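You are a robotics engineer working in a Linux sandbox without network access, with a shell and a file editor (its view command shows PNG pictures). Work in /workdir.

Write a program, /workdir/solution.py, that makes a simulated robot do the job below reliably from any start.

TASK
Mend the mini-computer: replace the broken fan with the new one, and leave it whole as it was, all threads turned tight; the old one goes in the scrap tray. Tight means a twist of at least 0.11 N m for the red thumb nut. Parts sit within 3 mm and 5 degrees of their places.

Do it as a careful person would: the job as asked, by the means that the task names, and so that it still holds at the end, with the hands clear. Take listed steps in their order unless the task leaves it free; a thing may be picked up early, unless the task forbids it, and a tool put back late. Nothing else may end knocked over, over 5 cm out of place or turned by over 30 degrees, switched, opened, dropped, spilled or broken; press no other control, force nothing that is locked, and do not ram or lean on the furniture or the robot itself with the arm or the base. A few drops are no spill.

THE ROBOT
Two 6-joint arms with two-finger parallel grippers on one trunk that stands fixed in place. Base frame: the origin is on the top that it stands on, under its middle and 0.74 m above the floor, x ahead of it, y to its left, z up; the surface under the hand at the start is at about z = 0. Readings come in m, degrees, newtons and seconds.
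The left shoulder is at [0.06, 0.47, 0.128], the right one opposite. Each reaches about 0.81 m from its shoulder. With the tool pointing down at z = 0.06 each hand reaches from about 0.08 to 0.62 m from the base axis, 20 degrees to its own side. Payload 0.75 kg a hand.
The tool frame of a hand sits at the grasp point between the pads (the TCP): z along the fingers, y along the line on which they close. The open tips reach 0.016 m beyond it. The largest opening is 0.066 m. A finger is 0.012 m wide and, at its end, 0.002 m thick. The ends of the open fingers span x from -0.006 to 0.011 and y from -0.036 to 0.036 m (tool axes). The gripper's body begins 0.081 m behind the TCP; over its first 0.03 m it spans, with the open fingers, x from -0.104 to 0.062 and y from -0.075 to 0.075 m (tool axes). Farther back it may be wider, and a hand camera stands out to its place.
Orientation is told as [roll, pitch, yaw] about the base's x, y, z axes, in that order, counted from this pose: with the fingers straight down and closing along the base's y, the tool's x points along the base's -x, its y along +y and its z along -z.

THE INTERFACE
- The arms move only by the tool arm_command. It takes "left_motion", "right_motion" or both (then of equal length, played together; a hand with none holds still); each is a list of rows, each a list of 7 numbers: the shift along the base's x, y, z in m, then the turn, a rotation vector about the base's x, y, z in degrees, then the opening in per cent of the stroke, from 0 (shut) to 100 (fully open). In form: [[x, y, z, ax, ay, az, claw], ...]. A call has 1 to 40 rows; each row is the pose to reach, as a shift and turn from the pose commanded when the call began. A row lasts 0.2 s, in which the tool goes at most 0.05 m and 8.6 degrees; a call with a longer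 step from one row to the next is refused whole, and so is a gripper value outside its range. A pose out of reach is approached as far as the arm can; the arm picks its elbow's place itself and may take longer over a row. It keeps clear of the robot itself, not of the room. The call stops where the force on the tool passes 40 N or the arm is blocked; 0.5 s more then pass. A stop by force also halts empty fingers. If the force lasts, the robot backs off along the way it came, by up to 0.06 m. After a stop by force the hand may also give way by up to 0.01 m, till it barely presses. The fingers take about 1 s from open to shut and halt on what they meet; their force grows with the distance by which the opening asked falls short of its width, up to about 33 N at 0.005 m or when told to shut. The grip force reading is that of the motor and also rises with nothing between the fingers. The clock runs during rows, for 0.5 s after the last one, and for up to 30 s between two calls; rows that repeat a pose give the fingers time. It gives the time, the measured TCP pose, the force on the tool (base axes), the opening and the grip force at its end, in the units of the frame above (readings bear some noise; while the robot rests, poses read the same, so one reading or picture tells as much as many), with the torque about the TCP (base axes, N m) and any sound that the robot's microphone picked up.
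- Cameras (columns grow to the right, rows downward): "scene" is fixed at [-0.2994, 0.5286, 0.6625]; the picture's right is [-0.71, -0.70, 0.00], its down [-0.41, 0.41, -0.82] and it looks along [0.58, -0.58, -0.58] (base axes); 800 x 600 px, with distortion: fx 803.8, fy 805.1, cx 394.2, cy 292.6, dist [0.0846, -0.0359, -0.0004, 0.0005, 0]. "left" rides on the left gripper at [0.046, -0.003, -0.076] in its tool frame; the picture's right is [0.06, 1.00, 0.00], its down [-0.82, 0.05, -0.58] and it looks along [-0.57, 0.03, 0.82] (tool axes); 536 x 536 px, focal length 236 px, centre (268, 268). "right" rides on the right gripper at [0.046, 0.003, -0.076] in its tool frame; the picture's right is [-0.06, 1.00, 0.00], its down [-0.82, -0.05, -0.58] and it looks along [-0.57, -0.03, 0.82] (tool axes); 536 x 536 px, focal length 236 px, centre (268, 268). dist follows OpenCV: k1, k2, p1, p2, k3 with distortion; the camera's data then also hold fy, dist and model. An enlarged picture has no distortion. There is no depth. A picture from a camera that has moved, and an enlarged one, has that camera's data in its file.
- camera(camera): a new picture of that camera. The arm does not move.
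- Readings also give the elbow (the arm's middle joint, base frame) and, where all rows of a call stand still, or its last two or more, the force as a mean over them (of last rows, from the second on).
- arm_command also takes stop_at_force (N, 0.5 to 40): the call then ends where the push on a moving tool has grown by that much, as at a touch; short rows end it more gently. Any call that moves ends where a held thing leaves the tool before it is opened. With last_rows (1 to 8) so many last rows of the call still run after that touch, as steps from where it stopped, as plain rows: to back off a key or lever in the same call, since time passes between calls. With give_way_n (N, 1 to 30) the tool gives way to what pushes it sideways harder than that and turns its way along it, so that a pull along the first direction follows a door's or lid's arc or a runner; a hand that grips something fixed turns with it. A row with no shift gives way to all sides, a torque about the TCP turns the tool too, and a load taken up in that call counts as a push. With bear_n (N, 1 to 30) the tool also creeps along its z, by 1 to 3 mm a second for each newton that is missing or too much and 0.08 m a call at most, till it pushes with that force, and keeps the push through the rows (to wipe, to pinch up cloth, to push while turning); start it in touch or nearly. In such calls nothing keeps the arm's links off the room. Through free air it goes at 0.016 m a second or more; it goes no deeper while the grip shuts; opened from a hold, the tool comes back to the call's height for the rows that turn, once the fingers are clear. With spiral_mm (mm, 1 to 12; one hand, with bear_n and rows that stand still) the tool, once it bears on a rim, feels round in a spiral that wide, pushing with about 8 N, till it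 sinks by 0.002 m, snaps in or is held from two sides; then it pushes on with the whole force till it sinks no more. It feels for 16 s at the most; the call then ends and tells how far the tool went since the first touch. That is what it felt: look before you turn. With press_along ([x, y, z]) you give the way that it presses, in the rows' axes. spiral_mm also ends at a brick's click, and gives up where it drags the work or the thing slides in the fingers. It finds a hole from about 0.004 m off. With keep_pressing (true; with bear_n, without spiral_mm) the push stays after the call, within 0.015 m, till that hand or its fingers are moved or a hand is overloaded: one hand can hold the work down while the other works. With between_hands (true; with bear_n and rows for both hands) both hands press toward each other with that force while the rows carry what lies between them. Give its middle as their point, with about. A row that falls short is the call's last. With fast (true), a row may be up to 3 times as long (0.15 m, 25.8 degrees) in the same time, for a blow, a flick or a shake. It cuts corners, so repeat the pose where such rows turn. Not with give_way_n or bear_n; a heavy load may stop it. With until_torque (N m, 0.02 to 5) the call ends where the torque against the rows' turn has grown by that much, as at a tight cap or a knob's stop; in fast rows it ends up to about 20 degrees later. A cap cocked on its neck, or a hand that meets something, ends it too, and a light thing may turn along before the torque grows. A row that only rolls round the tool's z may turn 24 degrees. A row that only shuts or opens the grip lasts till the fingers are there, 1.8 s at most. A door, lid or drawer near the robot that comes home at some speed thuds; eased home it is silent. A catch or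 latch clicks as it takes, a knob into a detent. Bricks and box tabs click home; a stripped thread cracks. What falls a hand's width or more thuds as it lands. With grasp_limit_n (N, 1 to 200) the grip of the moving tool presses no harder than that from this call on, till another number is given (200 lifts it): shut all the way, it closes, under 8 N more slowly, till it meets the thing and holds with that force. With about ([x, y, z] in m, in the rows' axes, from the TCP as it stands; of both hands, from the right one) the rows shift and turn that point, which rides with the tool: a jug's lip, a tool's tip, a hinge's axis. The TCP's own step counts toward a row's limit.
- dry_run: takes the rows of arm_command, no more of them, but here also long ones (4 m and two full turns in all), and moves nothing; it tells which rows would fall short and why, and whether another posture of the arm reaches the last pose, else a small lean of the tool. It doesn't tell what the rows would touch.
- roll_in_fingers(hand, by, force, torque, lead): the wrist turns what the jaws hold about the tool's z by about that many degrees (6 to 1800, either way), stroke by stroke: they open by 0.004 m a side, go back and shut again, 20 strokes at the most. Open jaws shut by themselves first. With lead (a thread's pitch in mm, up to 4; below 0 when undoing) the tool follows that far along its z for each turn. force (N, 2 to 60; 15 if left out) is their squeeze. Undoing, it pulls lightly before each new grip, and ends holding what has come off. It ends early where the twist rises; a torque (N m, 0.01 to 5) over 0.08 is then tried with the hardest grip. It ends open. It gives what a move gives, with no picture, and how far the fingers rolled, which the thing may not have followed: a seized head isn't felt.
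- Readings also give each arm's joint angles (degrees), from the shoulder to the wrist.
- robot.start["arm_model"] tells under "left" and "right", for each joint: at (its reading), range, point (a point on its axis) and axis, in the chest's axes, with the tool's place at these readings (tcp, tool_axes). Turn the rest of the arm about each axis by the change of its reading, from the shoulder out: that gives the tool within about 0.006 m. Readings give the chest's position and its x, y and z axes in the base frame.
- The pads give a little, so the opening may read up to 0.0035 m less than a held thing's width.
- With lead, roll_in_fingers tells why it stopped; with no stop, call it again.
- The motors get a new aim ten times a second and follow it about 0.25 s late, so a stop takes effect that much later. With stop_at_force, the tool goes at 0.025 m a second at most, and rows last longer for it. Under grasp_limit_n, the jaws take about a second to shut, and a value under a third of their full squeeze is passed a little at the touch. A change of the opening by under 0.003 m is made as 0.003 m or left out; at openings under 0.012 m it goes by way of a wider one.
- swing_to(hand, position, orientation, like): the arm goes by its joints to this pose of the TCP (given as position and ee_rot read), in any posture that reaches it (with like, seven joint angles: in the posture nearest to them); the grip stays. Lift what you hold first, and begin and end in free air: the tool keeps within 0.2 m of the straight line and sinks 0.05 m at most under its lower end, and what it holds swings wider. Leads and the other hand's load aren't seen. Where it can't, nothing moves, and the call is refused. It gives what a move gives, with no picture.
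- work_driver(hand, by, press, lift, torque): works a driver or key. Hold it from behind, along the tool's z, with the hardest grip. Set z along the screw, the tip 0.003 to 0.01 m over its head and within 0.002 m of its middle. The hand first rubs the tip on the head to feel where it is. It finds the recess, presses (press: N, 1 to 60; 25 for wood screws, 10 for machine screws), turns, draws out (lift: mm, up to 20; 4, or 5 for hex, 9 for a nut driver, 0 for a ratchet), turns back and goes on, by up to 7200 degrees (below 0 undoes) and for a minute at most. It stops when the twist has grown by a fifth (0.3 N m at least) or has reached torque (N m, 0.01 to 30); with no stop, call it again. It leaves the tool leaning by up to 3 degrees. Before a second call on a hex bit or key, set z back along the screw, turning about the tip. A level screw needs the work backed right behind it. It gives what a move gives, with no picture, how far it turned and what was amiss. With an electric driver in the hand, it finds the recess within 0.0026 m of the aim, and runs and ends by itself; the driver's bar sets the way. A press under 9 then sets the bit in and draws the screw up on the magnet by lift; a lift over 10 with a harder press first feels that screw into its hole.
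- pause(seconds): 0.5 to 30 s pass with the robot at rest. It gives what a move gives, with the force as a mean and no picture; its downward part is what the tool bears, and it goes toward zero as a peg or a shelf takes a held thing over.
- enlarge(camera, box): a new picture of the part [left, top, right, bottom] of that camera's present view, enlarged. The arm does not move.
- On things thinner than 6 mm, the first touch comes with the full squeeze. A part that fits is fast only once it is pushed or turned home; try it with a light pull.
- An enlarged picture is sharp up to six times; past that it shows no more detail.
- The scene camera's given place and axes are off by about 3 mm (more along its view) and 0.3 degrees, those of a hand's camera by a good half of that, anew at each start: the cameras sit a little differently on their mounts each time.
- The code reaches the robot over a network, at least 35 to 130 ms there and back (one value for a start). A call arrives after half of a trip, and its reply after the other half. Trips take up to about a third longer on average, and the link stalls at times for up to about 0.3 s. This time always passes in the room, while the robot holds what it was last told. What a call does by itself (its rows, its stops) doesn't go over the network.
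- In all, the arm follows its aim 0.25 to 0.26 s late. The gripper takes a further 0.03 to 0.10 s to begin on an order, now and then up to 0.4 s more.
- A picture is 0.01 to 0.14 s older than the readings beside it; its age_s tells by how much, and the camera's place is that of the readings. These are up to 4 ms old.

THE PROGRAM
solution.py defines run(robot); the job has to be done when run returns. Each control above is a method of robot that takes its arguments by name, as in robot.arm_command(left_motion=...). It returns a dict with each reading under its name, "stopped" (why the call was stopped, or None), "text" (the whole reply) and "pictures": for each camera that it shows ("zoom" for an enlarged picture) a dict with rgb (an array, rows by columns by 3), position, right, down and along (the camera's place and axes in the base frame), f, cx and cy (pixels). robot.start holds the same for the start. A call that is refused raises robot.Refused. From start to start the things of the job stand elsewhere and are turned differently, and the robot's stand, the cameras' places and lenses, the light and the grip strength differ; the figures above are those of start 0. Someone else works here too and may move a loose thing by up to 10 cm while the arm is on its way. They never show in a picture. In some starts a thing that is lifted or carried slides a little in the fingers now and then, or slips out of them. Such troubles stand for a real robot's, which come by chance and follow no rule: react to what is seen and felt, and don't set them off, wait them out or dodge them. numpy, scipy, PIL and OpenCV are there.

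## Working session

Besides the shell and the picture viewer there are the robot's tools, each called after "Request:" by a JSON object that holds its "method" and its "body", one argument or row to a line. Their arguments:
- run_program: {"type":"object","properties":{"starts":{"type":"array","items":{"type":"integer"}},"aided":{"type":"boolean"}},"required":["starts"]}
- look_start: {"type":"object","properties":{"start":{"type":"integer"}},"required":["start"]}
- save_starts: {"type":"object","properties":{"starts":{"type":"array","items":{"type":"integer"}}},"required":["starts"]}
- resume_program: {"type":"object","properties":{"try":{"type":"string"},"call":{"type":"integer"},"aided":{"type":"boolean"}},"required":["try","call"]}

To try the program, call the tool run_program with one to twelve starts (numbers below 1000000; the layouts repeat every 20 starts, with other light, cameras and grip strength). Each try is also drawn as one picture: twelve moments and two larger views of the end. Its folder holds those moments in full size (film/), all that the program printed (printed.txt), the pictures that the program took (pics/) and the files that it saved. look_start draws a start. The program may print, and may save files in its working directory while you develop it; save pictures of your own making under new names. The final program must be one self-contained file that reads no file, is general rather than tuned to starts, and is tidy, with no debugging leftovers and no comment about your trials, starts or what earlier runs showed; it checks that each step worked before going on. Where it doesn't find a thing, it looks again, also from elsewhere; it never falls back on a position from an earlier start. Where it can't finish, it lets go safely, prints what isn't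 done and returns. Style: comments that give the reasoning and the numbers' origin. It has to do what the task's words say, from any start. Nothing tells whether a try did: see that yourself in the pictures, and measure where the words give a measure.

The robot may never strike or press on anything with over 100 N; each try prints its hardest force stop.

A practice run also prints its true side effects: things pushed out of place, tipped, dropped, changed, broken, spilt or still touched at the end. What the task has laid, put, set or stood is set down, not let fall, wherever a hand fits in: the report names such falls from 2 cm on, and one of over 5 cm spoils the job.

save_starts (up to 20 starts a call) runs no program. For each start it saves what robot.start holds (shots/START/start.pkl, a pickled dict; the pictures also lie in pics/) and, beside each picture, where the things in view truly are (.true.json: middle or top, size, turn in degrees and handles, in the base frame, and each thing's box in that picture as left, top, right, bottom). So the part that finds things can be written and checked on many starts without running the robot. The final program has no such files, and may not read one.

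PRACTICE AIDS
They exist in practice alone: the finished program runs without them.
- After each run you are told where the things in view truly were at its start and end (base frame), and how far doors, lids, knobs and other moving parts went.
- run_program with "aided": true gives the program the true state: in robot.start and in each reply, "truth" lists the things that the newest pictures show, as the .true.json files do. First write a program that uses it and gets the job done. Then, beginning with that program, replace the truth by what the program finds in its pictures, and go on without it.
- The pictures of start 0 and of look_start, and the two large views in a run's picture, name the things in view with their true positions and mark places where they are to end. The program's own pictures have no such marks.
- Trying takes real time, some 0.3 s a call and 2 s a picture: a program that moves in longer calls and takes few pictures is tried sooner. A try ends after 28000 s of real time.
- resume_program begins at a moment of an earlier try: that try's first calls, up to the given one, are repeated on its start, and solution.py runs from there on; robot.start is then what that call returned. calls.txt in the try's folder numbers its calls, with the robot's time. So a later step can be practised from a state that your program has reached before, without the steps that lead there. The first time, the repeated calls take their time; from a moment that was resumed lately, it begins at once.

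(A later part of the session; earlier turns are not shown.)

Request:
{"method": "run_program", "body": {
  "starts": [343,372,373,374,375,376,377,378,379,385,387,388],
  "aided": true
}}

```text
start 343: the program ran to its end; ended at 1398 s after 1053 calls; force stops 0; side effects: none; picture: runs/037_start343/film.png
truly, at the start (base frame, m): mini-computer middle [0.41, 0.174, 0.027], turned -42.0 degrees; air duct middle [0.41, 0.174, 0.041], turned -42.0 degrees; computer lid middle [0.41, 0.174, 0.051], turned -42.0 degrees; new fan middle [0.249, 0.113, 0.006], turned 17.0 degrees; red thumb nut middle [0.328, 0.169, 0.052], turned -42.0 degrees; red thumb nut middle [0.492, 0.179, 0.052], turned -42.0 degrees; broken fan middle [0.41, 0.174, 0.03], turned -42.0 degrees; scrap tray top [0.339, -0.113, 0.004], turned 31.0 degrees; scrap tray middle [0.339, -0.113, 0.013], turned 31.0 degrees; hard drive middle [0.355, -0.234, 0.058], turned -90.0 degrees; hard drive middle [0.355, -0.278, 0.058], turned -90.0 degrees; server fan middle [0.455, -0.253, 0.048], turned -90.0 degrees; repair leaflet middle [0.633, 0.028, 0.133], turned -90.0 degrees; hard drive middle [0.355, -0.322, 0.058], turned -90.0 degrees; controller card middle [0.261, -0.3, 0.037], turned -90.0 degrees; drive holder middle [0.368, -0.3, 0.012], turned -90.0 degrees
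truly, at the end (base frame, m): mini-computer middle [0.406, 0.18, 0.027], turned -41.0 degrees; air duct middle [0.406, 0.179, 0.041], turned -41.0 degrees; computer lid middle [0.405, 0.18, 0.051], turned -41.0 degrees; new fan middle [0.406, 0.18, 0.03], turned 49.0 degrees; red thumb nut middle [0.324, 0.174, 0.052], turned 95.0 degrees; red thumb nut middle [0.488, 0.186, 0.052], turned -12.0 degrees; broken fan middle [0.337, -0.112, 0.01], turned -57.0 degrees; scrap tray top [0.34, -0.113, 0.004], turned 32.0 degrees; hard drive middle [0.355, -0.366, 0.058], turned -90.0 degrees; hard drive middle [0.355, -0.322, 0.058], turned -90.0 degrees; controller card middle [0.261, -0.3, 0.037], turned -90.0 degrees; drive comb middle [0.25, -0.475, 0.008], turned -90.0 degrees; hard drive middle [0.355, -0.278, 0.058], turned -90.0 degrees; server frame middle [0.38, -0.505, 0.068], turned -90.0 degrees; dust screen middle [0.455, -0.347, 0.056], turned -90.0 degrees; hard drive middle [0.355, -0.234, 0.058], turned -90.0 degrees
While scrapping the broken fan: the broken fan slipped out of the fingers.
While fitting the lid: the lid doesn't lie in its place.
The fan is replaced.
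real 1885 s, fits 388 s

start 372: the program ran to its end; ended at 1111 s after 930 calls; force stops 0; side effects: none; picture: runs/037_start372/film.png
truly, at the start (base frame, m): mini-computer middle [0.322, 0.097, 0.027], turned -102.0 degrees; air duct middle [0.322, 0.097, 0.041], turned -102.0 degrees; computer lid middle [0.322, 0.097, 0.051], turned -102.0 degrees; new fan middle [0.158, 0.002, 0.006], turned 57.0 degrees; red thumb nut middle [0.277, 0.166, 0.052], turned -102.0 degrees; red thumb nut middle [0.367, 0.029, 0.052], turned -102.0 degrees; broken fan middle [0.322, 0.097, 0.03], turned -102.0 degrees; scrap tray top [0.329, -0.126, 0.004], turned -170.0 degrees; scrap tray middle [0.329, -0.126, 0.013], turned -170.0 degrees; hard drive middle [0.305, -0.234, 0.058], turned -90.0 degrees; hard drive middle [0.305, -0.278, 0.058], turned -90.0 degrees; server fan middle [0.405, -0.253, 0.048], turned -90.0 degrees; repair leaflet middle [0.569, 0.058, 0.133], turned -82.0 degrees; hard drive middle [0.305, -0.322, 0.058], turned -90.0 degrees; controller card middle [0.211, -0.3, 0.037], turned -90.0 degrees; drive holder middle [0.318, -0.3, 0.012], turned -90.0 degrees
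truly, at the end (base frame, m): mini-computer middle [0.319, 0.102, 0.027], turned -102.0 degrees; air duct middle [0.319, 0.101, 0.041], turned -102.0 degrees; computer lid middle [0.32, 0.101, 0.051], turned -102.0 degrees; new fan middle [0.319, 0.102, 0.03], turned 78.0 degrees; red thumb nut middle [0.274, 0.171, 0.052], turned -107.0 degrees; red thumb nut middle [0.364, 0.033, 0.052], turned 156.0 degrees; broken fan middle [0.329, -0.125, 0.01], turned 11.0 degrees; scrap tray top [0.329, -0.126, 0.004], turned -170.0 degrees; hard drive middle [0.305, -0.366, 0.058], turned -90.0 degrees; hard drive middle [0.305, -0.322, 0.058], turned -90.0 degrees; dust screen middle [0.405, -0.347, 0.056], turned -90.0 degrees; hard drive middle [0.305, -0.278, 0.058], turned -90.0 degrees; server frame middle [0.33, -0.505, 0.068], turned -90.0 degrees; controller card middle [0.211, -0.3, 0.037], turned -90.0 degrees; drive comb middle [0.2, -0.475, 0.008], turned -90.0 degrees; hard drive middle [0.305, -0.234, 0.058], turned -90.0 degrees
The fan is replaced.
real 1548 s, fits 198 s

start 373: the program ran to its end; ended at 1151 s after 963 calls; force stops 0; side effects: none; picture: runs/037_start373/film.png
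truly, at the start (base frame, m): mini-computer middle [0.252, -0.011, 0.027], turned -73.0 degrees; air duct middle [0.252, -0.011, 0.041], turned -73.0 degrees; computer lid middle [0.252, -0.011, 0.051], turned -73.0 degrees; new fan middle [0.315, -0.155, 0.006], turned -10.0 degrees; red thumb nut middle [0.179, 0.028, 0.052], turned -73.0 degrees; red thumb nut middle [0.324, -0.049, 0.052], turned -73.0 degrees; broken fan middle [0.252, -0.011, 0.03], turned -73.0 degrees; scrap tray top [0.219, 0.189, 0.004], turned 166.0 degrees; scrap tray middle [0.219, 0.189, 0.013], turned 166.0 degrees; hard drive middle [0.355, -0.284, 0.058], turned -90.0 degrees; hard drive middle [0.355, -0.328, 0.058], turned -90.0 degrees; server fan middle [0.455, -0.303, 0.048], turned -90.0 degrees; controller card middle [0.261, -0.35, 0.037], turned -90.0 degrees; repair leaflet middle [0.612, 0.053, 0.133], turned -87.0 degrees; hard drive middle [0.355, -0.372, 0.058], turned -90.0 degrees; drive holder middle [0.368, -0.35, 0.012], turned -90.0 degrees
truly, at the end (base frame, m): mini-computer middle [0.249, -0.012, 0.027], turned -78.0 degrees; air duct middle [0.249, -0.012, 0.041], turned -78.0 degrees; computer lid middle [0.249, -0.012, 0.051], turned -79.0 degrees; new fan middle [0.249, -0.012, 0.03], turned 12.0 degrees; red thumb nut middle [0.18, 0.033, 0.052], turned 18.0 degrees; red thumb nut middle [0.317, -0.057, 0.052], turned 94.0 degrees; broken fan middle [0.219, 0.188, 0.01], turned -104.0 degrees; scrap tray top [0.22, 0.189, 0.004], turned 166.0 degrees; hard drive middle [0.355, -0.416, 0.058], turned -90.0 degrees; hard drive middle [0.355, -0.372, 0.058], turned -90.0 degrees; hard drive middle [0.355, -0.328, 0.058], turned -90.0 degrees; controller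 card middle [0.261, -0.35, 0.037], turned -90.0 degrees; hard drive middle [0.355, -0.284, 0.058], turned -90.0 degrees; dust screen middle [0.455, -0.397, 0.056], turned -90.0 degrees; drive comb middle [0.25, -0.525, 0.008], turned -90.0 degrees; drive holder middle [0.368, -0.35, 0.012], turned -90.0 degrees
The fan is replaced.
real 1584 s, fits 190 s

start 374: the program ran to its end; ended at 1365 s after 1063 calls; force stops 0; side effects: none; picture: runs/037_start374/film.png
truly, at the start (base frame, m): mini-computer middle [0.25, 0.075, 0.027], turned -23.0 degrees; air duct middle [0.25, 0.075, 0.041], turned -23.0 degrees; computer lid middle [0.25, 0.075, 0.051], turned -23.0 degrees; new fan middle [0.147, -0.115, 0.006], turned -122.0 degrees; red thumb nut middle [0.174, 0.045, 0.052], turned -23.0 degrees; red thumb nut middle [0.326, 0.105, 0.052], turned -23.0 degrees; broken fan middle [0.25, 0.075, 0.03], turned -23.0 degrees; scrap tray top [0.305, -0.115, 0.004], turned -70.0 degrees; scrap tray middle [0.305, -0.115, 0.013], turned -70.0 degrees; repair leaflet middle [0.612, 0.181, 0.133], turned -99.0 degrees; hard drive middle [0.355, -0.234, 0.058], turned -90.0 degrees; hard drive middle [0.355, -0.278, 0.058], turned -90.0 degrees; controller card middle [0.261, -0.3, 0.037], turned -90.0 degrees; hard drive middle [0.355, -0.322, 0.058], turned -90.0 degrees; server fan middle [0.455, -0.253, 0.048], turned -90.0 degrees; drive holder middle [0.368, -0.3, 0.012], turned -90.0 degrees
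truly, at the end (base frame, m): mini-computer middle [0.248, 0.079, 0.027], turned -23.0 degrees; air duct middle [0.248, 0.079, 0.041], turned -23.0 degrees; computer lid middle [0.248, 0.079, 0.051], turned -23.0 degrees; new fan middle [0.248, 0.079, 0.03], turned -23.0 degrees; red thumb nut middle [0.172, 0.049, 0.052], turned 159.0 degrees; red thumb nut middle [0.324, 0.11, 0.052], turned -31.0 degrees; broken fan middle [0.304, -0.115, 0.01], turned -160.0 degrees; scrap tray top [0.305, -0.115, 0.004], turned -70.0 degrees; hard drive middle [0.355, -0.366, 0.058], turned -90.0 degrees; hard drive middle [0.355, -0.322, 0.058], turned -90.0 degrees; controller card middle [0.261, -0.3, 0.037], turned -90.0 degrees; hard drive middle [0.355, -0.278, 0.058], turned -90.0 degrees; drive comb middle [0.25, -0.475, 0.008], turned -90.0 degrees; server frame middle [0.38, -0.505, 0.068], turned -90.0 degrees; dust screen middle [0.455, -0.347, 0.056], turned -90.0 degrees; hard drive middle [0.355, -0.234, 0.058], turned -90.0 degrees
While taking off the lid: the lid slipped out of the fingers.
While scrapping the broken fan: the broken fan slipped out of the fingers.
While scrapping the broken fan: the broken fan isn't between the fingers.
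The fan is replaced.
real 1891 s, fits 448 s

start 375: the program ran to its end; ended at 1476 s after 1074 calls; force stops 0; side effects: none; picture: runs/037_start375/film.png
truly, at the start (base frame, m): mini-computer middle [0.312, 0.121, 0.027], turned -177.0 degrees; air duct middle [0.312, 0.121, 0.041], turned -177.0 degrees; computer lid middle [0.312, 0.121, 0.051], turned -177.0 degrees; new fan middle [0.287, -0.036, 0.006], turned 123.0 degrees; red thumb nut middle [0.367, 0.182, 0.052], turned -177.0 degrees; red thumb nut middle [0.258, 0.06, 0.052], turned -177.0 degrees; broken fan middle [0.312, 0.121, 0.03], turned -177.0 degrees; scrap tray top [0.449, -0.056, 0.004], turned -19.0 degrees; hard drive middle [0.355, -0.184, 0.058], turned -90.0 degrees; hard drive middle [0.355, -0.228, 0.058], turned -90.0 degrees; scrap tray middle [0.449, -0.056, 0.013], turned -19.0 degrees; controller card middle [0.261, -0.25, 0.037], turned -90.0 degrees; hard drive middle [0.355, -0.272, 0.058], turned -90.0 degrees; server fan middle [0.455, -0.203, 0.048], turned -90.0 degrees; drive holder middle [0.367, -0.25, 0.012], turned -90.0 degrees; hard drive middle [0.355, -0.316, 0.058], turned -90.0 degrees
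truly, at the end (base frame, m): mini-computer middle [0.311, 0.105, 0.027], turned 180.0 degrees; air duct middle [0.311, 0.105, 0.041], turned 180.0 degrees; computer lid middle [0.312, 0.105, 0.051], turned 180.0 degrees; new fan middle [0.311, 0.105, 0.03], turned 90.0 degrees; red thumb nut middle [0.37, 0.162, 0.052], turned 174.0 degrees; red thumb nut middle [0.253, 0.047, 0.052], turned 38.0 degrees; broken fan middle [0.449, -0.05, 0.01], turned -19.0 degrees; scrap tray top [0.449, -0.056, 0.004], turned -19.0 degrees; hard drive middle [0.355, -0.316, 0.058], turned -90.0 degrees; server frame middle [0.38, -0.455, 0.068], turned -90.0 degrees; drive comb middle [0.25, -0.425, 0.008], turned -90.0 degrees; hard drive middle [0.355, -0.272, 0.058], turned -90.0 degrees; controller card middle [0.261, -0.25, 0.037], turned -90.0 degrees; hard drive middle [0.355, -0.228, 0.058], turned -90.0 degrees; dust screen middle [0.455, -0.297, 0.056], turned -90.0 degrees; drive holder middle [0.367, -0.25, 0.012], turned -90.0 degrees
While scrapping the broken fan: the broken fan slipped out of the fingers.
The fan is replaced.
real 2079 s, fits 567 s

start 376: the program ran to its end; ended at 1257 s after 1093 calls; force stops 0; side effects: none; picture: runs/037_start376/film.png
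truly, at the start (base frame, m): mini-computer middle [0.338, 0.148, 0.027], turned -51.0 degrees; air duct middle [0.338, 0.148, 0.041], turned -51.0 degrees; computer lid middle [0.338, 0.148, 0.051], turned -51.0 degrees; new fan middle [0.137, -0.166, 0.006], turned 85.0 degrees; red thumb nut middle [0.256, 0.156, 0.052], turned -51.0 degrees; red thumb nut middle [0.42, 0.14, 0.052], turned -51.0 degrees; broken fan middle [0.338, 0.148, 0.03], turned -51.0 degrees; scrap tray top [0.332, -0.161, 0.004], turned 108.0 degrees; scrap tray middle [0.332, -0.161, 0.013], turned 108.0 degrees; repair leaflet middle [0.602, -0.039, 0.133], turned -93.0 degrees; hard drive middle [0.355, -0.334, 0.058], turned -90.0 degrees; hard drive middle [0.355, -0.378, 0.058], turned -90.0 degrees; server fan middle [0.455, -0.353, 0.048], turned -90.0 degrees; controller card middle [0.261, -0.4, 0.037], turned -90.0 degrees; hard drive middle [0.355, -0.422, 0.058], turned -90.0 degrees; drive holder middle [0.367, -0.4, 0.012], turned -90.0 degrees
truly, at the end (base frame, m): mini-computer middle [0.336, 0.152, 0.027], turned -53.0 degrees; air duct middle [0.336, 0.151, 0.041], turned -53.0 degrees; computer lid middle [0.335, 0.152, 0.051], turned -53.0 degrees; new fan middle [0.336, 0.152, 0.03], turned 127.0 degrees; red thumb nut middle [0.255, 0.163, 0.052], turned 71.0 degrees; red thumb nut middle [0.417, 0.141, 0.052], turned -13.0 degrees; broken fan middle [0.334, -0.158, 0.01], turned -71.0 degrees; scrap tray top [0.332, -0.161, 0.004], turned 108.0 degrees; hard drive middle [0.355, -0.422, 0.058], turned -90.0 degrees; hard drive middle [0.355, -0.466, 0.058], turned -90.0 degrees; hard drive middle [0.355, -0.378, 0.058], turned -90.0 degrees; controller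 card middle [0.261, -0.4, 0.037], turned -90.0 degrees; hard drive middle [0.355, -0.334, 0.058], turned -90.0 degrees; dust screen middle [0.455, -0.447, 0.056], turned -90.0 degrees; drive holder middle [0.367, -0.4, 0.012], turned -90.0 degrees; server fan middle [0.455, -0.353, 0.048], turned -90.0 degrees
The fan is replaced.
real 1676 s, fits 192 s

start 377: the program ran to its end; ended at 1245 s after 1095 calls; force stops 0; side effects: none; picture: runs/037_start377/film.png
truly, at the start (base frame, m): mini-computer middle [0.355, 0.061, 0.027], turned -55.0 degrees; air duct middle [0.355, 0.061, 0.041], turned -55.0 degrees; computer lid middle [0.355, 0.061, 0.051], turned -55.0 degrees; new fan middle [0.135, -0.068, 0.006], turned -49.0 degrees; red thumb nut middle [0.274, 0.075, 0.052], turned -55.0 degrees; red thumb nut middle [0.436, 0.047, 0.052], turned -55.0 degrees; broken fan middle [0.355, 0.061, 0.03], turned -55.0 degrees; scrap tray top [0.377, -0.146, 0.004], turned 163.0 degrees; scrap tray middle [0.377, -0.146, 0.013], turned 163.0 degrees; repair leaflet middle [0.575, 0.09, 0.133], turned -93.0 degrees; hard drive middle [0.305, -0.284, 0.058], turned -90.0 degrees; hard drive middle [0.305, -0.328, 0.058], turned -90.0 degrees; controller card middle [0.211, -0.35, 0.037], turned -90.0 degrees; hard drive middle [0.305, -0.372, 0.058], turned -90.0 degrees; drive holder middle [0.317, -0.35, 0.012], turned -90.0 degrees; hard drive middle [0.305, -0.416, 0.058], turned -90.0 degrees
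truly, at the end (base frame, m): mini-computer middle [0.368, 0.067, 0.027], turned -54.0 degrees; air duct middle [0.368, 0.067, 0.041], turned -54.0 degrees; computer lid middle [0.368, 0.066, 0.051], turned -54.0 degrees; new fan middle [0.368, 0.067, 0.03], turned -54.0 degrees; red thumb nut middle [0.287, 0.079, 0.052], turned 68.0 degrees; red thumb nut middle [0.449, 0.055, 0.052], turned -60.0 degrees; broken fan middle [0.382, -0.146, 0.01], turned -17.0 degrees; scrap tray top [0.377, -0.146, 0.004], turned 163.0 degrees; hard drive middle [0.305, -0.416, 0.058], turned -90.0 degrees; hard drive middle [0.305, -0.372, 0.058], turned -90.0 degrees; hard drive middle [0.305, -0.328, 0.058], turned -90.0 degrees; dust screen middle [0.405, -0.397, 0.056], turned -90.0 degrees; hard drive middle [0.305, -0.284, 0.058], turned -90.0 degrees; controller card middle [0.211, -0.35, 0.037], turned -90.0 degrees; drive holder middle [0.317, -0.35, 0.012], turned -90.0 degrees; server fan middle [0.405, -0.303, 0.048], turned -90.0 degrees
The fan is replaced.
real 1664 s, fits 198 s

start 378: the program ran to its end; ended at 1214 s after 995 calls; force stops 0; side effects: none; picture: runs/037_start378/film.png
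truly, at the start (base frame, m): mini-computer middle [0.374, -0.028, 0.027], turned -27.0 degrees; air duct middle [0.374, -0.028, 0.041], turned -27.0 degrees; computer lid middle [0.374, -0.028, 0.051], turned -27.0 degrees; new fan middle [0.203, -0.094, 0.006], turned -29.0 degrees; red thumb nut middle [0.296, -0.052, 0.052], turned -27.0 degrees; red thumb nut middle [0.452, -0.003, 0.052], turned -27.0 degrees; broken fan middle [0.374, -0.028, 0.03], turned -27.0 degrees; scrap tray top [0.362, -0.229, 0.004], turned 95.0 degrees; hard drive middle [0.355, -0.334, 0.058], turned -90.0 degrees; scrap tray middle [0.362, -0.229, 0.013], turned 95.0 degrees; hard drive middle [0.355, -0.378, 0.058], turned -90.0 degrees; server fan middle [0.455, -0.353, 0.048], turned -90.0 degrees; hard drive middle [0.355, -0.422, 0.058], turned -90.0 degrees; controller card middle [0.261, -0.4, 0.037], turned -90.0 degrees; drive holder middle [0.368, -0.4, 0.012], turned -90.0 degrees; hard drive middle [0.355, -0.466, 0.058], turned -90.0 degrees
truly, at the end (base frame, m): mini-computer middle [0.394, -0.014, 0.027], turned -25.0 degrees; air duct middle [0.394, -0.014, 0.041], turned -25.0 degrees; computer lid middle [0.394, -0.014, 0.051], turned -25.0 degrees; new fan middle [0.394, -0.014, 0.03], turned -115.0 degrees; red thumb nut middle [0.317, -0.042, 0.052], turned 129.0 degrees; red thumb nut middle [0.471, 0.014, 0.052], turned -48.0 degrees; broken fan middle [0.363, -0.229, 0.01], turned -85.0 degrees; scrap tray top [0.362, -0.229, 0.004], turned 95.0 degrees; hard drive middle [0.355, -0.422, 0.058], turned -90.0 degrees; hard drive middle [0.355, -0.378, 0.058], turned -90.0 degrees; hard drive middle [0.355, -0.466, 0.058], turned -90.0 degrees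; controller card middle [0.261, -0.4, 0.037], turned -90.0 degrees; hard drive middle [0.355, -0.334, 0.058], turned -90.0 degrees; dust screen middle [0.455, -0.447, 0.056], turned -90.0 degrees; drive holder middle [0.368, -0.4, 0.012], turned -90.0 degrees; server fan middle [0.455, -0.353, 0.048], turned -90.0 degrees
The fan is replaced.
real 1670 s, fits 226 s

start 379: the program ran to its end; ended at 1250 s after 1106 calls; force stops 0; side effects: none; picture: runs/037_start379/film.png
truly, at the start (base frame, m): mini-computer middle [0.438, 0.241, 0.027], turned -101.0 degrees; air duct middle [0.438, 0.241, 0.041], turned -101.0 degrees; computer lid middle [0.438, 0.241, 0.051], turned -101.0 degrees; new fan middle [0.16, 0.01, 0.006], turned -52.0 degrees; red thumb nut middle [0.392, 0.31, 0.052], turned -101.0 degrees; red thumb nut middle [0.483, 0.173, 0.052], turned -101.0 degrees; broken fan middle [0.438, 0.241, 0.03], turned -101.0 degrees; scrap tray top [0.304, -0.064, 0.004], turned 77.0 degrees; scrap tray middle [0.304, -0.064, 0.013], turned 77.0 degrees; hard drive middle [0.355, -0.184, 0.058], turned -90.0 degrees; hard drive middle [0.355, -0.228, 0.058], turned -90.0 degrees; controller card middle [0.261, -0.25, 0.037], turned -90.0 degrees; server fan middle [0.455, -0.203, 0.048], turned -90.0 degrees; hard drive middle [0.355, -0.272, 0.058], turned -90.0 degrees; drive holder middle [0.368, -0.25, 0.012], turned -90.0 degrees; hard drive middle [0.355, -0.316, 0.058], turned -90.0 degrees
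truly, at the end (base frame, m): mini-computer middle [0.433, 0.245, 0.027], turned -98.0 degrees; air duct middle [0.433, 0.244, 0.041], turned -98.0 degrees; computer lid middle [0.434, 0.244, 0.051], turned -98.0 degrees; new fan middle [0.433, 0.245, 0.03], turned -8.0 degrees; red thumb nut middle [0.384, 0.31, 0.052], turned -82.0 degrees; red thumb nut middle [0.482, 0.179, 0.052], turned -171.0 degrees; broken fan middle [0.305, -0.065, 0.01], turned -14.0 degrees; scrap tray top [0.304, -0.064, 0.004], turned 77.0 degrees; hard drive middle [0.355, -0.316, 0.058], turned -90.0 degrees; server frame middle [0.38, -0.455, 0.068], turned -90.0 degrees; drive comb middle [0.25, -0.425, 0.008], turned -90.0 degrees; hard drive middle [0.355, -0.272, 0.058], turned -90.0 degrees; controller card middle [0.261, -0.25, 0.037], turned -90.0 degrees; hard drive middle [0.355, -0.228, 0.058], turned -90.0 degrees; dust screen middle [0.455, -0.297, 0.056], turned -90.0 degrees; drive holder middle [0.368, -0.25, 0.012], turned -90.0 degrees
While fitting the new fan: the case isn't where it was.
While fitting the new fan: the case isn't where it was.
The fan is replaced.
real 1714 s, fits 210 s

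start 385: the program ran to its end; ended at 1018 s after 847 calls; force stops 0; side effects: none; picture: runs/037_start385/film.png
truly, at the start (base frame, m): mini-computer middle [0.245, 0.173, 0.027], turned -89.0 degrees; air duct middle [0.245, 0.173, 0.041], turned -89.0 degrees; computer lid middle [0.245, 0.173, 0.051], turned -89.0 degrees; new fan middle [0.38, 0.227, 0.006], turned -65.0 degrees; red thumb nut middle [0.186, 0.23, 0.052], turned -89.0 degrees; red thumb nut middle [0.304, 0.116, 0.052], turned -89.0 degrees; broken fan middle [0.245, 0.173, 0.03], turned -89.0 degrees; scrap tray top [0.187, -0.014, 0.004], turned 42.0 degrees; server frame middle [0.33, -0.405, 0.068], turned -90.0 degrees; vented panel middle [0.399, -0.615, 0.064], turned -90.0 degrees; front panel middle [0.362, -0.615, 0.064], turned -90.0 degrees; panel holder middle [0.418, -0.615, 0.014], turned -90.0 degrees; server leaflet middle [0.594, -0.345, 0.133], turned -90.0 degrees; hard drive middle [0.305, -0.266, 0.058], turned -90.0 degrees; dust screen middle [0.405, -0.247, 0.056], turned -90.0 degrees; drive comb middle [0.2, -0.375, 0.008], turned -90.0 degrees
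truly, at the end (base frame, m): mini-computer middle [0.241, 0.179, 0.027], turned -91.0 degrees; air duct middle [0.241, 0.179, 0.041], turned -90.0 degrees; computer lid middle [0.242, 0.18, 0.051], turned -90.0 degrees; new fan middle [0.241, 0.179, 0.03], turned -1.0 degrees; red thumb nut middle [0.184, 0.238, 0.052], turned 94.0 degrees; red thumb nut middle [0.299, 0.12, 0.052], turned 174.0 degrees; broken fan middle [0.186, -0.015, 0.01], turned -49.0 degrees; scrap tray top [0.187, -0.014, 0.004], turned 42.0 degrees; server frame middle [0.33, -0.405, 0.068], turned -90.0 degrees; hard drive middle [0.305, -0.266, 0.058], turned -90.0 degrees; drive comb middle [0.2, -0.375, 0.008], turned -90.0 degrees; hard drive middle [0.305, -0.222, 0.058], turned -90.0 degrees; front panel middle [0.362, -0.615, 0.064], turned -90.0 degrees; dust screen middle [0.405, -0.247, 0.056], turned -90.0 degrees; vented panel middle [0.399, -0.615, 0.064], turned -90.0 degrees; hard drive middle [0.305, -0.178, 0.058], turned -90.0 degrees
The fan is replaced.
real 1453 s, fits 161 s

start 387: the program ran to its end; ended at 1232 s after 1078 calls; force stops 0; side effects: none; picture: runs/037_start387/film.png
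truly, at the start (base frame, m): mini-computer middle [0.392, 0.151, 0.027], turned -82.0 degrees; air duct middle [0.392, 0.151, 0.041], turned -82.0 degrees; computer lid middle [0.392, 0.151, 0.051], turned -82.0 degrees; new fan middle [0.22, 0.07, 0.006], turned -144.0 degrees; red thumb nut middle [0.326, 0.2, 0.052], turned -82.0 degrees; red thumb nut middle [0.458, 0.102, 0.052], turned -82.0 degrees; broken fan middle [0.392, 0.151, 0.03], turned -82.0 degrees; scrap tray top [0.286, -0.106, 0.004], turned 31.0 degrees; scrap tray middle [0.286, -0.106, 0.013], turned 31.0 degrees; hard drive middle [0.355, -0.234, 0.058], turned -90.0 degrees; hard drive middle [0.355, -0.278, 0.058], turned -90.0 degrees; server fan middle [0.455, -0.253, 0.048], turned -90.0 degrees; hard drive middle [0.355, -0.322, 0.058], turned -90.0 degrees; controller card middle [0.261, -0.3, 0.037], turned -90.0 degrees; drive holder middle [0.368, -0.3, 0.012], turned -90.0 degrees; repair leaflet middle [0.65, 0.02, 0.133], turned -90.0 degrees
truly, at the end (base frame, m): mini-computer middle [0.39, 0.154, 0.027], turned -81.0 degrees; air duct middle [0.391, 0.154, 0.041], turned -81.0 degrees; computer lid middle [0.39, 0.155, 0.051], turned -81.0 degrees; new fan middle [0.39, 0.154, 0.03], turned -171.0 degrees; red thumb nut middle [0.324, 0.203, 0.052], turned -28.0 degrees; red thumb nut middle [0.456, 0.106, 0.052], turned -140.0 degrees; broken fan middle [0.287, -0.103, 0.01], turned -59.0 degrees; scrap tray top [0.287, -0.105, 0.004], turned 31.0 degrees; hard drive middle [0.355, -0.366, 0.058], turned -90.0 degrees; hard drive middle [0.355, -0.322, 0.058], turned -90.0 degrees; controller card middle [0.261, -0.3, 0.037], turned -90.0 degrees; hard drive middle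 [0.355, -0.278, 0.058], turned -90.0 degrees; drive comb middle [0.25, -0.475, 0.008], turned -90.0 degrees; server frame middle [0.38, -0.505, 0.068], turned -90.0 degrees; dust screen middle [0.455, -0.347, 0.056], turned -90.0 degrees; hard drive middle [0.355, -0.234, 0.058], turned -90.0 degrees
While taking off the second nut: the thumb nut slipped out of the fingers.
While fitting the air duct: the air duct doesn't go into its place.
The fan is replaced.
real 1702 s, fits 223 s

start 388: the program ran to its end; ended at 1045 s after 894 calls; force stops 0; side effects: none; picture: runs/037_start388/film.png
truly, at the start (base frame, m): mini-computer middle [0.206, 0.099, 0.027], turned -94.0 degrees; air duct middle [0.206, 0.099, 0.041], turned -94.0 degrees; computer lid middle [0.206, 0.099, 0.051], turned -94.0 degrees; new fan middle [0.167, -0.115, 0.006], turned 160.0 degrees; red thumb nut middle [0.152, 0.16, 0.052], turned -94.0 degrees; red thumb nut middle [0.26, 0.037, 0.052], turned -94.0 degrees; broken fan middle [0.206, 0.099, 0.03], turned -94.0 degrees; scrap tray top [0.29, -0.205, 0.004], turned -23.0 degrees; scrap tray middle [0.29, -0.205, 0.013], turned -23.0 degrees; repair leaflet middle [0.568, -0.074, 0.133], turned -83.0 degrees; hard drive middle [0.305, -0.384, 0.058], turned -90.0 degrees; server fan middle [0.405, -0.403, 0.048], turned -90.0 degrees; hard drive middle [0.305, -0.428, 0.058], turned -90.0 degrees
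truly, at the end (base frame, m): mini-computer middle [0.204, 0.103, 0.027], turned -96.0 degrees; air duct middle [0.204, 0.102, 0.041], turned -96.0 degrees; computer lid middle [0.205, 0.103, 0.051], turned -96.0 degrees; new fan middle [0.204, 0.103, 0.03], turned 174.0 degrees; red thumb nut middle [0.152, 0.166, 0.052], turned 110.0 degrees; red thumb nut middle [0.256, 0.04, 0.052], turned 157.0 degrees; broken fan middle [0.291, -0.206, 0.01], turned -24.0 degrees; scrap tray top [0.29, -0.204, 0.004], turned -23.0 degrees; hard drive middle [0.305, -0.428, 0.058], turned -90.0 degrees; hard drive middle [0.305, -0.384, 0.058], turned -90.0 degrees; hard drive middle [0.305, -0.472, 0.058], turned -90.0 degrees; hard drive middle [0.305, -0.516, 0.058], turned -90.0 degrees; controller card middle [0.211, -0.45, 0.037], turned -90.0 degrees; server fan middle [0.405, -0.403, 0.048], turned -90.0 degrees; dust screen middle [0.405, -0.497, 0.056], turned -90.0 degrees; drive holder middle [0.317, -0.45, 0.012], turned -90.0 degrees
The fan is replaced.
real 1517 s, fits 188 s
```

```bash
cd /workdir; ls; wc -l src/*; diff -r src w/src_037 && echo same; python3 w/mis.py 037
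```

```text
dev
pics
runs
shots
solution.py
src
start0
w
    97 src/10_geo.py
   368 src/20_vision.py
   191 src/25_shapes.py
    49 src/30_kin.py
   154 src/40_arm.py
   205 src/45_eye.py
   275 src/50_bench.py
   243 src/55_look.py
   294 src/60_handling.py
   281 src/70_job.py
  2157 total
same
037_start343 6 #9 look_around/_s/survey/go_home/bend_elbow ('the right arm fell short of a pose',)
037_start343 395 #654 scrap/make_ready/put_aside/set_down/travel/__init__ ('the broken fan slipped out of the fingers',)
      before [('omputer', [408, 175, 27], -42.0, 0), ('ter lid', [307, 417, 9], -40.0, 0), ('new fan', [249, 113, 6], 17.0, 0), ('umb nut', [257, 211, 7], -104.0, 0), ('umb nut', [500, 327, 7], 35.0, 0), ('ken fan', [408, 175, 63], -42.0, 0)]
      after [('ken fan', [268, 39, 6], -89.0, 0)]
037_start343 569 #1014 fit/check_seat/__init__ ("the lid doesn't lie in its place",)
      fit#1013 LID (410.7 181.7 47.1 y-39.4 t4.8) d [0.6, -1.1, 5.1, -2.8, -3.8, 0.3] m0.99 s0.82
037_start374 341 #550 remove/put_aside/set_down/travel/__init__ ('the lid slipped out of the fingers',)
      before [('omputer', [249, 77, 27], -23.0, 0), ('ir duct', [249, 76, 41], -23.0, 0), ('ter lid', [249, 77, 51], -23.0, 0), ('new fan', [147, -115, 6], -122.0, 0), ('umb nut', [111, 140, 7], -86.0, 0), ('umb nut', [404, 147, 7], -137.0, 0), ('ken fan', [249, 77, 30], -23.0, 0)]
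      after []
037_start374 454 #773 scrap/take/lift/__init__ ('the broken fan slipped out of the fingers',)
      before [('omputer', [249, 76, 27], -23.0, 0), ('ir duct', [144, 250, 9], -21.0, 0), ('ter lid', [331, 286, 9], -22.0, 0), ('new fan', [147, -115, 6], -122.0, 0), ('umb nut', [111, 140, 7], -86.0, 0), ('umb nut', [404, 147, 7], -137.0, 0), ('ken fan', [249, 76, 30], -23.0, 0)]
      after [('ken fan', [252, 84, 32], -23.0, 6)]
037_start374 495 #859 scrap/take/grip/shut_on/__init__ ("the broken fan isn't between the fingers",)
037_start375 420 #706 scrap/make_ready/put_aside/set_down/travel/__init__ ('the broken fan slipped out of the fingers',)
      before [('omputer', [310, 123, 27], -177.0, 0), ('ir duct', [423, 281, 9], -178.0, 0), ('ter lid', [267, 307, 9], -177.0, 0), ('new fan', [287, -36, 6], 123.0, 0), ('umb nut', [461, 193, 7], 67.0, 0), ('umb nut', [166, 121, 7], 116.0, 0), ('ken fan', [312, 121, 74], -177.0, 0)]
      after [('ken fan', [244, 35, 25], -42.0, 90)]
037_start379 475 #821 fit/enter/aim/look/give_up_on/__init__ ("the case isn't where it was",)
      fit#818 NEW_FAN (432.4 243.3 33.4 y82.7 t0.1) d [-0.0, 0.0, 0.0, -0.0, 0.0, -0.0] m0.99 s0.95
      fit#819 CASE (440.8 243.4 -0.1 y83.1 t0.0) d [7.4, -0.8, -0.1, -0.0, 0.0, 0.4] m0.50 s0.58
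      fit#820 CASE (405.5 247.7 -0.1 y83.1 t0.2) d [-28.0, 3.5, -0.1, 0.2, -0.1, 0.4] m0.81 s0.30
037_start379 522 #917 fit/enter/aim/look/give_up_on/__init__ ("the case isn't where it was",)
      fit#914 NEW_FAN (433.1 246.7 33.0 y83.1 t0.5) d [-0.0, 0.0, 0.0, 0.1, -0.0, 0.1] m0.94 s0.95
      fit#915 CASE (431.9 241.9 0.6 y83.7 t0.4) d [0.4, -5.5, 0.6, 0.4, -0.2, 0.6] m0.47 s0.41
      fit#916 CASE (442.1 285.7 -3.0 y83.5 t0.2) d [10.5, 38.3, -3.0, 0.0, 0.2, 0.4] m0.46 s0.53
037_start387 299 #470 remove/unscrew/set_down/__init__ ('the thumb nut slipped out of the fingers',)
      before [('omputer', [391, 152, 27], -82.0, 0), ('ir duct', [392, 152, 41], -82.0, 0), ('ter lid', [392, 152, 51], -82.0, 0), ('new fan', [220, 70, 6], -144.0, 0), ('umb nut', [246, 263, 8], 155.0, 0), ('umb nut', [243, 176, 7], -128.0, 0), ('ken fan', [391, 152, 30], -82.0, 0)]
      after [('umb nut', [246, 263, 7], 155.0, 0)]
037_start387 595 #1086 fit/enter ("the air duct doesn't go into its place",)
      fit#1083 CASE (393.5 153.0 -0.0 y-83.3 t0.1) d [-0.1, -0.3, -0.0, 0.1, -0.1, 0.1] m0.76 s0.45
```

```bash
cd /workdir; cat src/70_job.py
```

```text
# ---------------------------------------------------------------- the job

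# One stroke of the wrist on a nut, in degrees.
STROKE_TURN = 160
# The task asks for 0.11 N m; the roll joint's friction makes the reading unsure by 0.04 N m.
TIGHT = 0.15


class Repair(Handling):
    def __init__(self, robot):
        super().__init__(robot)
        self.case_was_at = None

    def look_around(self):
        self.survey()
        # The arm with more bare bench round it takes the case apart, as it has room for the parts.
        self.arms.sort(key=lambda arm: -self.bare[cells_from(arm) < 0.5].sum())
        self.case_was_at = self.case.pose

    def bring_case_within_reach(self):
        """Slide the closed case a little, if the arms can't work on it where it stands."""
        if self.arms[0].reaches(self.case.pose, 0.005) and all(self.arm_for(
                self.case.pose @ nut.seat) for nut in self.nuts):
            return
        self.survey()
        here, yaw = self.case.pose[:3, 3], yaw_of(self.case.pose)
        spare, way = self.spare_room(self.case, yaw), norm(CELLS - here, axis=-1)
        # The strokes on the nuts shift the case by up to 15 mm, which has to leave it within reach.
        beyond = np.max([np.min([cells_from(arm, apply(spun(yaw), nut.seat[:3, 3] * [1, 1, 0]))
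                                 for arm in self.arms], 0) for nut in self.nuts], 0) - (REACH - 0.02)
        cost = way + 10 * np.maximum(beyond, 0) + np.min([
            0.1 * i + 10 * np.maximum(cells_from(arm) - (REACH - 0.025), 0) for i, arm in enumerate(self.arms)], 0)
        for share in (1, 0.7, 0.4):
            cost[at_cells(spare, here + share * (CELLS - here)) <= min(at_cells(spare, here), 0) - CELL] = np.inf
        if way.ravel()[cost.argmin()] > 0.01:
            self.slide_case(flat(*CELLS.reshape(-1, 3)[cost.argmin()], yaw))

    def over_nut(self, nut, yaw):
        return pose(nut.pose[:3, 3]) @ nut.grasp(yaw)

    def stroke_yaw(self, arm, nut):
        """The tool's yaw in the middle of the least awkward stroke."""
        def cost(yaw):
            q = arm.solve(self.over_nut(nut, yaw))
            if q is None or abs(q[5]) > ROLL - 10 - STROKE_TURN / 2:
                return np.inf
            return sum(self.awkwardness(arm, self.over_nut(nut, yaw + STROKE_TURN * share), nut)
                       for share in (-0.5, -0.25, 0, 0.25, 0.5))

        return min(range(0, 360, 20), key=cost)

    def height_of(self, nut):
        """A nut's height over the lid, as reckoned from the turns so far."""
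        return nut.local[2, 3] - nut.seat[2, 3] + THREAD

    def centre_on(self, arm, nut, yaw):
        """Put the roll axis on the nut's, or each stroke would drag the case about.
        Gives the nut's height over the lid as seen."""
        fit = locate(arm.view(CLOSE_UP), NUT_SHAPE, nut.pose, [2 * MM, 2 * MM, 2 * MM, 0.1, 0.1, 0.1])
        if fit.match < NUT_SHAPE.least:
            self.give_up_on(arm, nut)
        self.shift_case(fit.pose[:3, 3] - nut.pose[:3, 3])
        arm.settle(self.over_nut(nut, yaw), 1.2 * MM, 0, 1.8 * MM)
        return fit.pose[2, 3] - nut.seat[2, 3] + THREAD

    def turn_nut(self, arm, nut, angle, **options):
        """Grip a nut and turn it. Gives how far the hand turned, and whether the twist stopped it."""
        self.shut_on(arm, nut)
        before, gripped_at = arm.joints[5], arm.tool[2, 3]
        reply = arm.roll(angle, **options)
        turned = np.sign(angle) * abs(arm.joints[5] - before)
        nut.local = raised(nut.seat, np.clip(self.height_of(nut) + PITCH * turned / 360, 0, THREAD) - THREAD)
        if arm.tool[2, 3] > gripped_at + 2 * MM and self.height_of(nut) > THREAD - 1.5 * MM:
            # The stud stands only 3 mm into a loose nut, so it would fall off if it were let go now.
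            self.lift(arm, nut)
            raise Mishap("a loose nut rose with the hand")
        return turned, "torque" in (reply["stopped"] or "")

    def turn_back(self, arm, nut, turned):
        arm.set_fingers(nut.width + 12 * MM)
        arm.roll(-turned)

    def arm_for_nut(self, nut):
        arm = self.arm_for(self.case.pose @ nut.seat)
        if not arm:
            raise Mishap("a nut is out of reach")
        return arm

    def come_over_nut(self, arm, nut, side):
        """Bring a hand over a nut on its stud, at one end of its stroke. Gives the tool's yaw."""
        yaw = self.stroke_yaw(arm, nut) + side * STROKE_TURN / 2
        self.approach(arm, nut, lambda: inv(nut.pose) @ self.over_nut(nut, yaw))
        arm.settle(raised(self.over_nut(nut, yaw), 0.014), 2 * MM, height=3 * MM)
        arm.go(self.over_nut(nut, yaw), step=0.01)
        return yaw

    def unscrew(self, nut):
        self.survey()
        arm = self.arm_for_nut(nut)
        spot = self.spot(nut, arm, arm)
        if spot is None:
            raise Mishap("there is no room for a nut")
        yaw = self.come_over_nut(arm, nut, -1)
        leads = []
        # Once the nut is at the top of its thread, half a turn more makes sure that it is off.
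        for _ in range(30):
            # Its height as seen may be 1.5 mm off throughout, so only the change tells that it follows.
            leads.append(self.centre_on(arm, nut, yaw) - self.height_of(nut))
            behind = np.mean(leads[:3]) - np.mean(leads[-3:])
            at_top = self.height_of(nut) > THREAD - 1e-6
            if at_top and behind > 1.5 * MM:
                nut.local, at_top, leads = raised(nut.seat, -behind), False, []
            self.turn_nut(arm, nut, STROKE_TURN)
            if at_top:
                self.lift(arm, nut)
                self.set_down(arm, self.lying_at(nut, spot))
                return
            self.turn_back(arm, nut, STROKE_TURN)
        raise Mishap("a nut doesn't come off")

    def remove(self, part):
        """Take a part off the case and lay it on the bench."""
        if part.on and self.lid.on:
            self.bring_case_within_reach()
        if part.on and part in self.nuts:
            self.unscrew(part)
        else:
            self.put_aside(part)

    def scrap(self, fan):
        def goals():
            return self.turned(fan, raised(self.tray.pose, TRAY_FLOOR))

        arm = self.make_ready(fan, goals()[0], False)
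        self.take(arm, fan, goals(), bool(fan.on))
        goal = self.easiest(arm, fan, inv(arm.grip), goals())[1]
        self.travel(arm, raised(goal, 0.05) @ inv(arm.grip))
        self.look(arm, self.tray, 8 * MM)
        self.set_down(arm, goals())
        if apart(fan.pose, self.tray.pose) > 0.025:
            raise Missing(fan, "doesn't lie in the tray")
        fan.lay(inv(self.tray.pose) @ fan.pose, self.tray)

    def fetch(self, part):
        """Get a part into a hand that reaches its seat, once that is seen to be ready for it."""
        arm = self.make_ready(part, self.case.pose @ part.seat, True)
        goals = self.turned(part, self.case.pose @ part.seat)
        grasp = self.best_grasp(arm, part, goals, True)[1]
        self.clear_for(arm)
        arm.set_fingers(STROKE)
        view = self.overlook(arm, self.easiest(arm, part, grasp, goals)[1] @ grasp)
        under = {self.duct: self.new_fan, self.lid: self.duct}.get(part)
        if under:
            self.check_seat(under, arm.view(box_round(view, under.pose[:3, 3], 0.05)))
        self.take(arm, part, self.turned(part, self.case.pose @ part.seat), True)
        return arm

    def fit(self, part):
        """Put a part in its place in the case, and see that it lies there."""
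        if part.on:
            self.put_aside(part)
        arm = self.fetch(part)
        self.link.heard = ""
        T = self.enter(arm)
        if part is self.new_fan:
            # A push fit goes home under 30 N at the most, and is heard to snap.
            for depth in range(6, 31, 3):
                if "snap" in self.link.heard or arm.value("ft_force")[2] > 30:
                    break
                arm.go(raised(T, -depth * MM), free=False)
            part.fast = "snap" in self.link.heard
        part.lay(part.seat, self.case)
        self.let_go(arm)
        self.check_seat(part, arm.view() if part is self.lid else self.look(arm, self.case))
        if part is self.new_fan and not part.fast:
            raise Mishap("the new fan didn't snap in")

    def screw_on(self, nut):
        self.bring_case_within_reach()
        if not nut.on:
            arm = self.fetch(nut)
            self.enter(arm)
            nut.lay(nut.seat, self.case)
            self.let_go(arm)
        arm = self.arm_for_nut(nut)
        yaw, stops, leads = self.come_over_nut(arm, nut, 1), 0, []
        for stroke in range(30):
            height = self.centre_on(arm, nut, yaw)
            leads.append(height - self.height_of(nut))
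            if stroke > 8 and self.height_of(nut) + np.mean(leads[-3:]) - np.mean(leads[:3]) > THREAD - 1.5 * MM:
                nut.local = nut.seat
                arm.go(raised(arm.tool, 0.03))
                self.unscrew(nut)
                raise Mishap("a nut didn't catch its thread")
            # A stop comes 0.25 s late and the twist grows by 0.005 N m a degree, so the last turn is slow.
            low = min(height, self.height_of(nut)) < 0.8 * PITCH
            angle, pace = (STROKE_TURN / 2, 4) if low else (STROKE_TURN, 23)
            turned, tight = self.turn_nut(arm, nut, -angle, pace=pace, until_torque=TIGHT)
            # It counts as tight when it is down on the lid and has stood the twist in two grips running.
            stops = stops + 1 if tight and height < 1.5 * MM else 0
            if stops == 2:
                nut.fast = True
                self.let_go(arm)
                return
            self.turn_back(arm, nut, turned)
        raise Mishap("a nut doesn't get tight")

    def open_steps(self):
        """The steps that are left to do, as far as is known, by name."""
        if self.case_was_at is None:
            return [("the whole repair", self.look_around)]
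        steps, named = [], dict(zip(self.nuts, ("first nut", "second nut")))
        for part in (*self.nuts, self.lid, self.duct):
            if not self.new_fan.fast and (part.on or part.askew and self.old_fan.on is self.case):
                steps.append((f"taking off the {named.get(part, part.name)}", partial(self.remove, part)))
        if self.old_fan.on is not self.tray:
            steps.append(("scrapping the broken fan", partial(self.scrap, self.old_fan)))
        for part in (self.new_fan, self.duct, self.lid):
            if not (self.new_fan.fast and part.on):
                steps.append((f"fitting the {part.name}", partial(self.fit, part)))
        for nut in self.nuts:
            if not nut.fast:
                steps.append((f"tightening the {named[nut]}", partial(self.screw_on, nut)))
        # The task lets a thing end up to 50 mm and 30 degrees from where it was; half is allowed here.
        strayed = gap(self.case_was_at, self.case.pose)
        if norm(strayed[:2]) > 0.025 or abs(strayed[5]) > 15:
            steps.append(("sliding the case back", partial(self.slide_case, self.case_was_at)))
        return steps

    def empty_hand(self, arm):
        """Set down what a hand carries, or let go of what it grips."""
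        if arm.load:
            spot = self.spot(arm.load, arm, arm)
            if spot is None:
                raise Mishap(f"there is no room for the {arm.load.name}")
            self.set_down(arm, self.lying_at(arm.load, spot))
        elif arm.tool[2, 3] < 0.12:
            # Where there is no room to draw back, the hand can still rise.
            with suppress(Mishap):
                self.let_go(arm)

    def recover(self):
        for arm in self.arms:
            self.empty_hand(arm)
        self.survey()

    def withdraw(self, arm):
        """Leave with an empty hand. A load that finds no place is lowered where it is till it rests."""
        with suppress(Mishap, self.link.robot.Refused):
            if arm.load:
                self.empty_hand(arm)
        with suppress(Mishap, self.link.robot.Refused):
            if arm.load:
                height = (arm.tool @ arm.grip)[2, 3]
                arm.lower(raised(arm.tool, -height), height, 5 * MM)
        with suppress(Mishap, self.link.robot.Refused):
            if arm.opening == 0:
                self.let_go(arm)
        with suppress(Mishap, self.link.robot.Refused):
            self.go_home(arm)


def run(robot):
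    repair, mishaps, shaken = Repair(robot), 0, False
    for _ in range(80):
        steps = repair.open_steps()
        if not steps or mishaps > 14:
            break
        name, step = ("clearing up", repair.recover) if shaken else steps[0]
        try:
            step()
            shaken = False
        except (Mishap, robot.Refused) as mishap:
            print(f"While {name}: {mishap}.")
            mishaps, shaken = mishaps + 1, True
    for arm in repair.arms:
        repair.withdraw(arm)
    left = [name for name, _ in repair.open_steps()]
    print("Not done: " + ", ".join(left) + "." if left else "The fan is replaced.")
```

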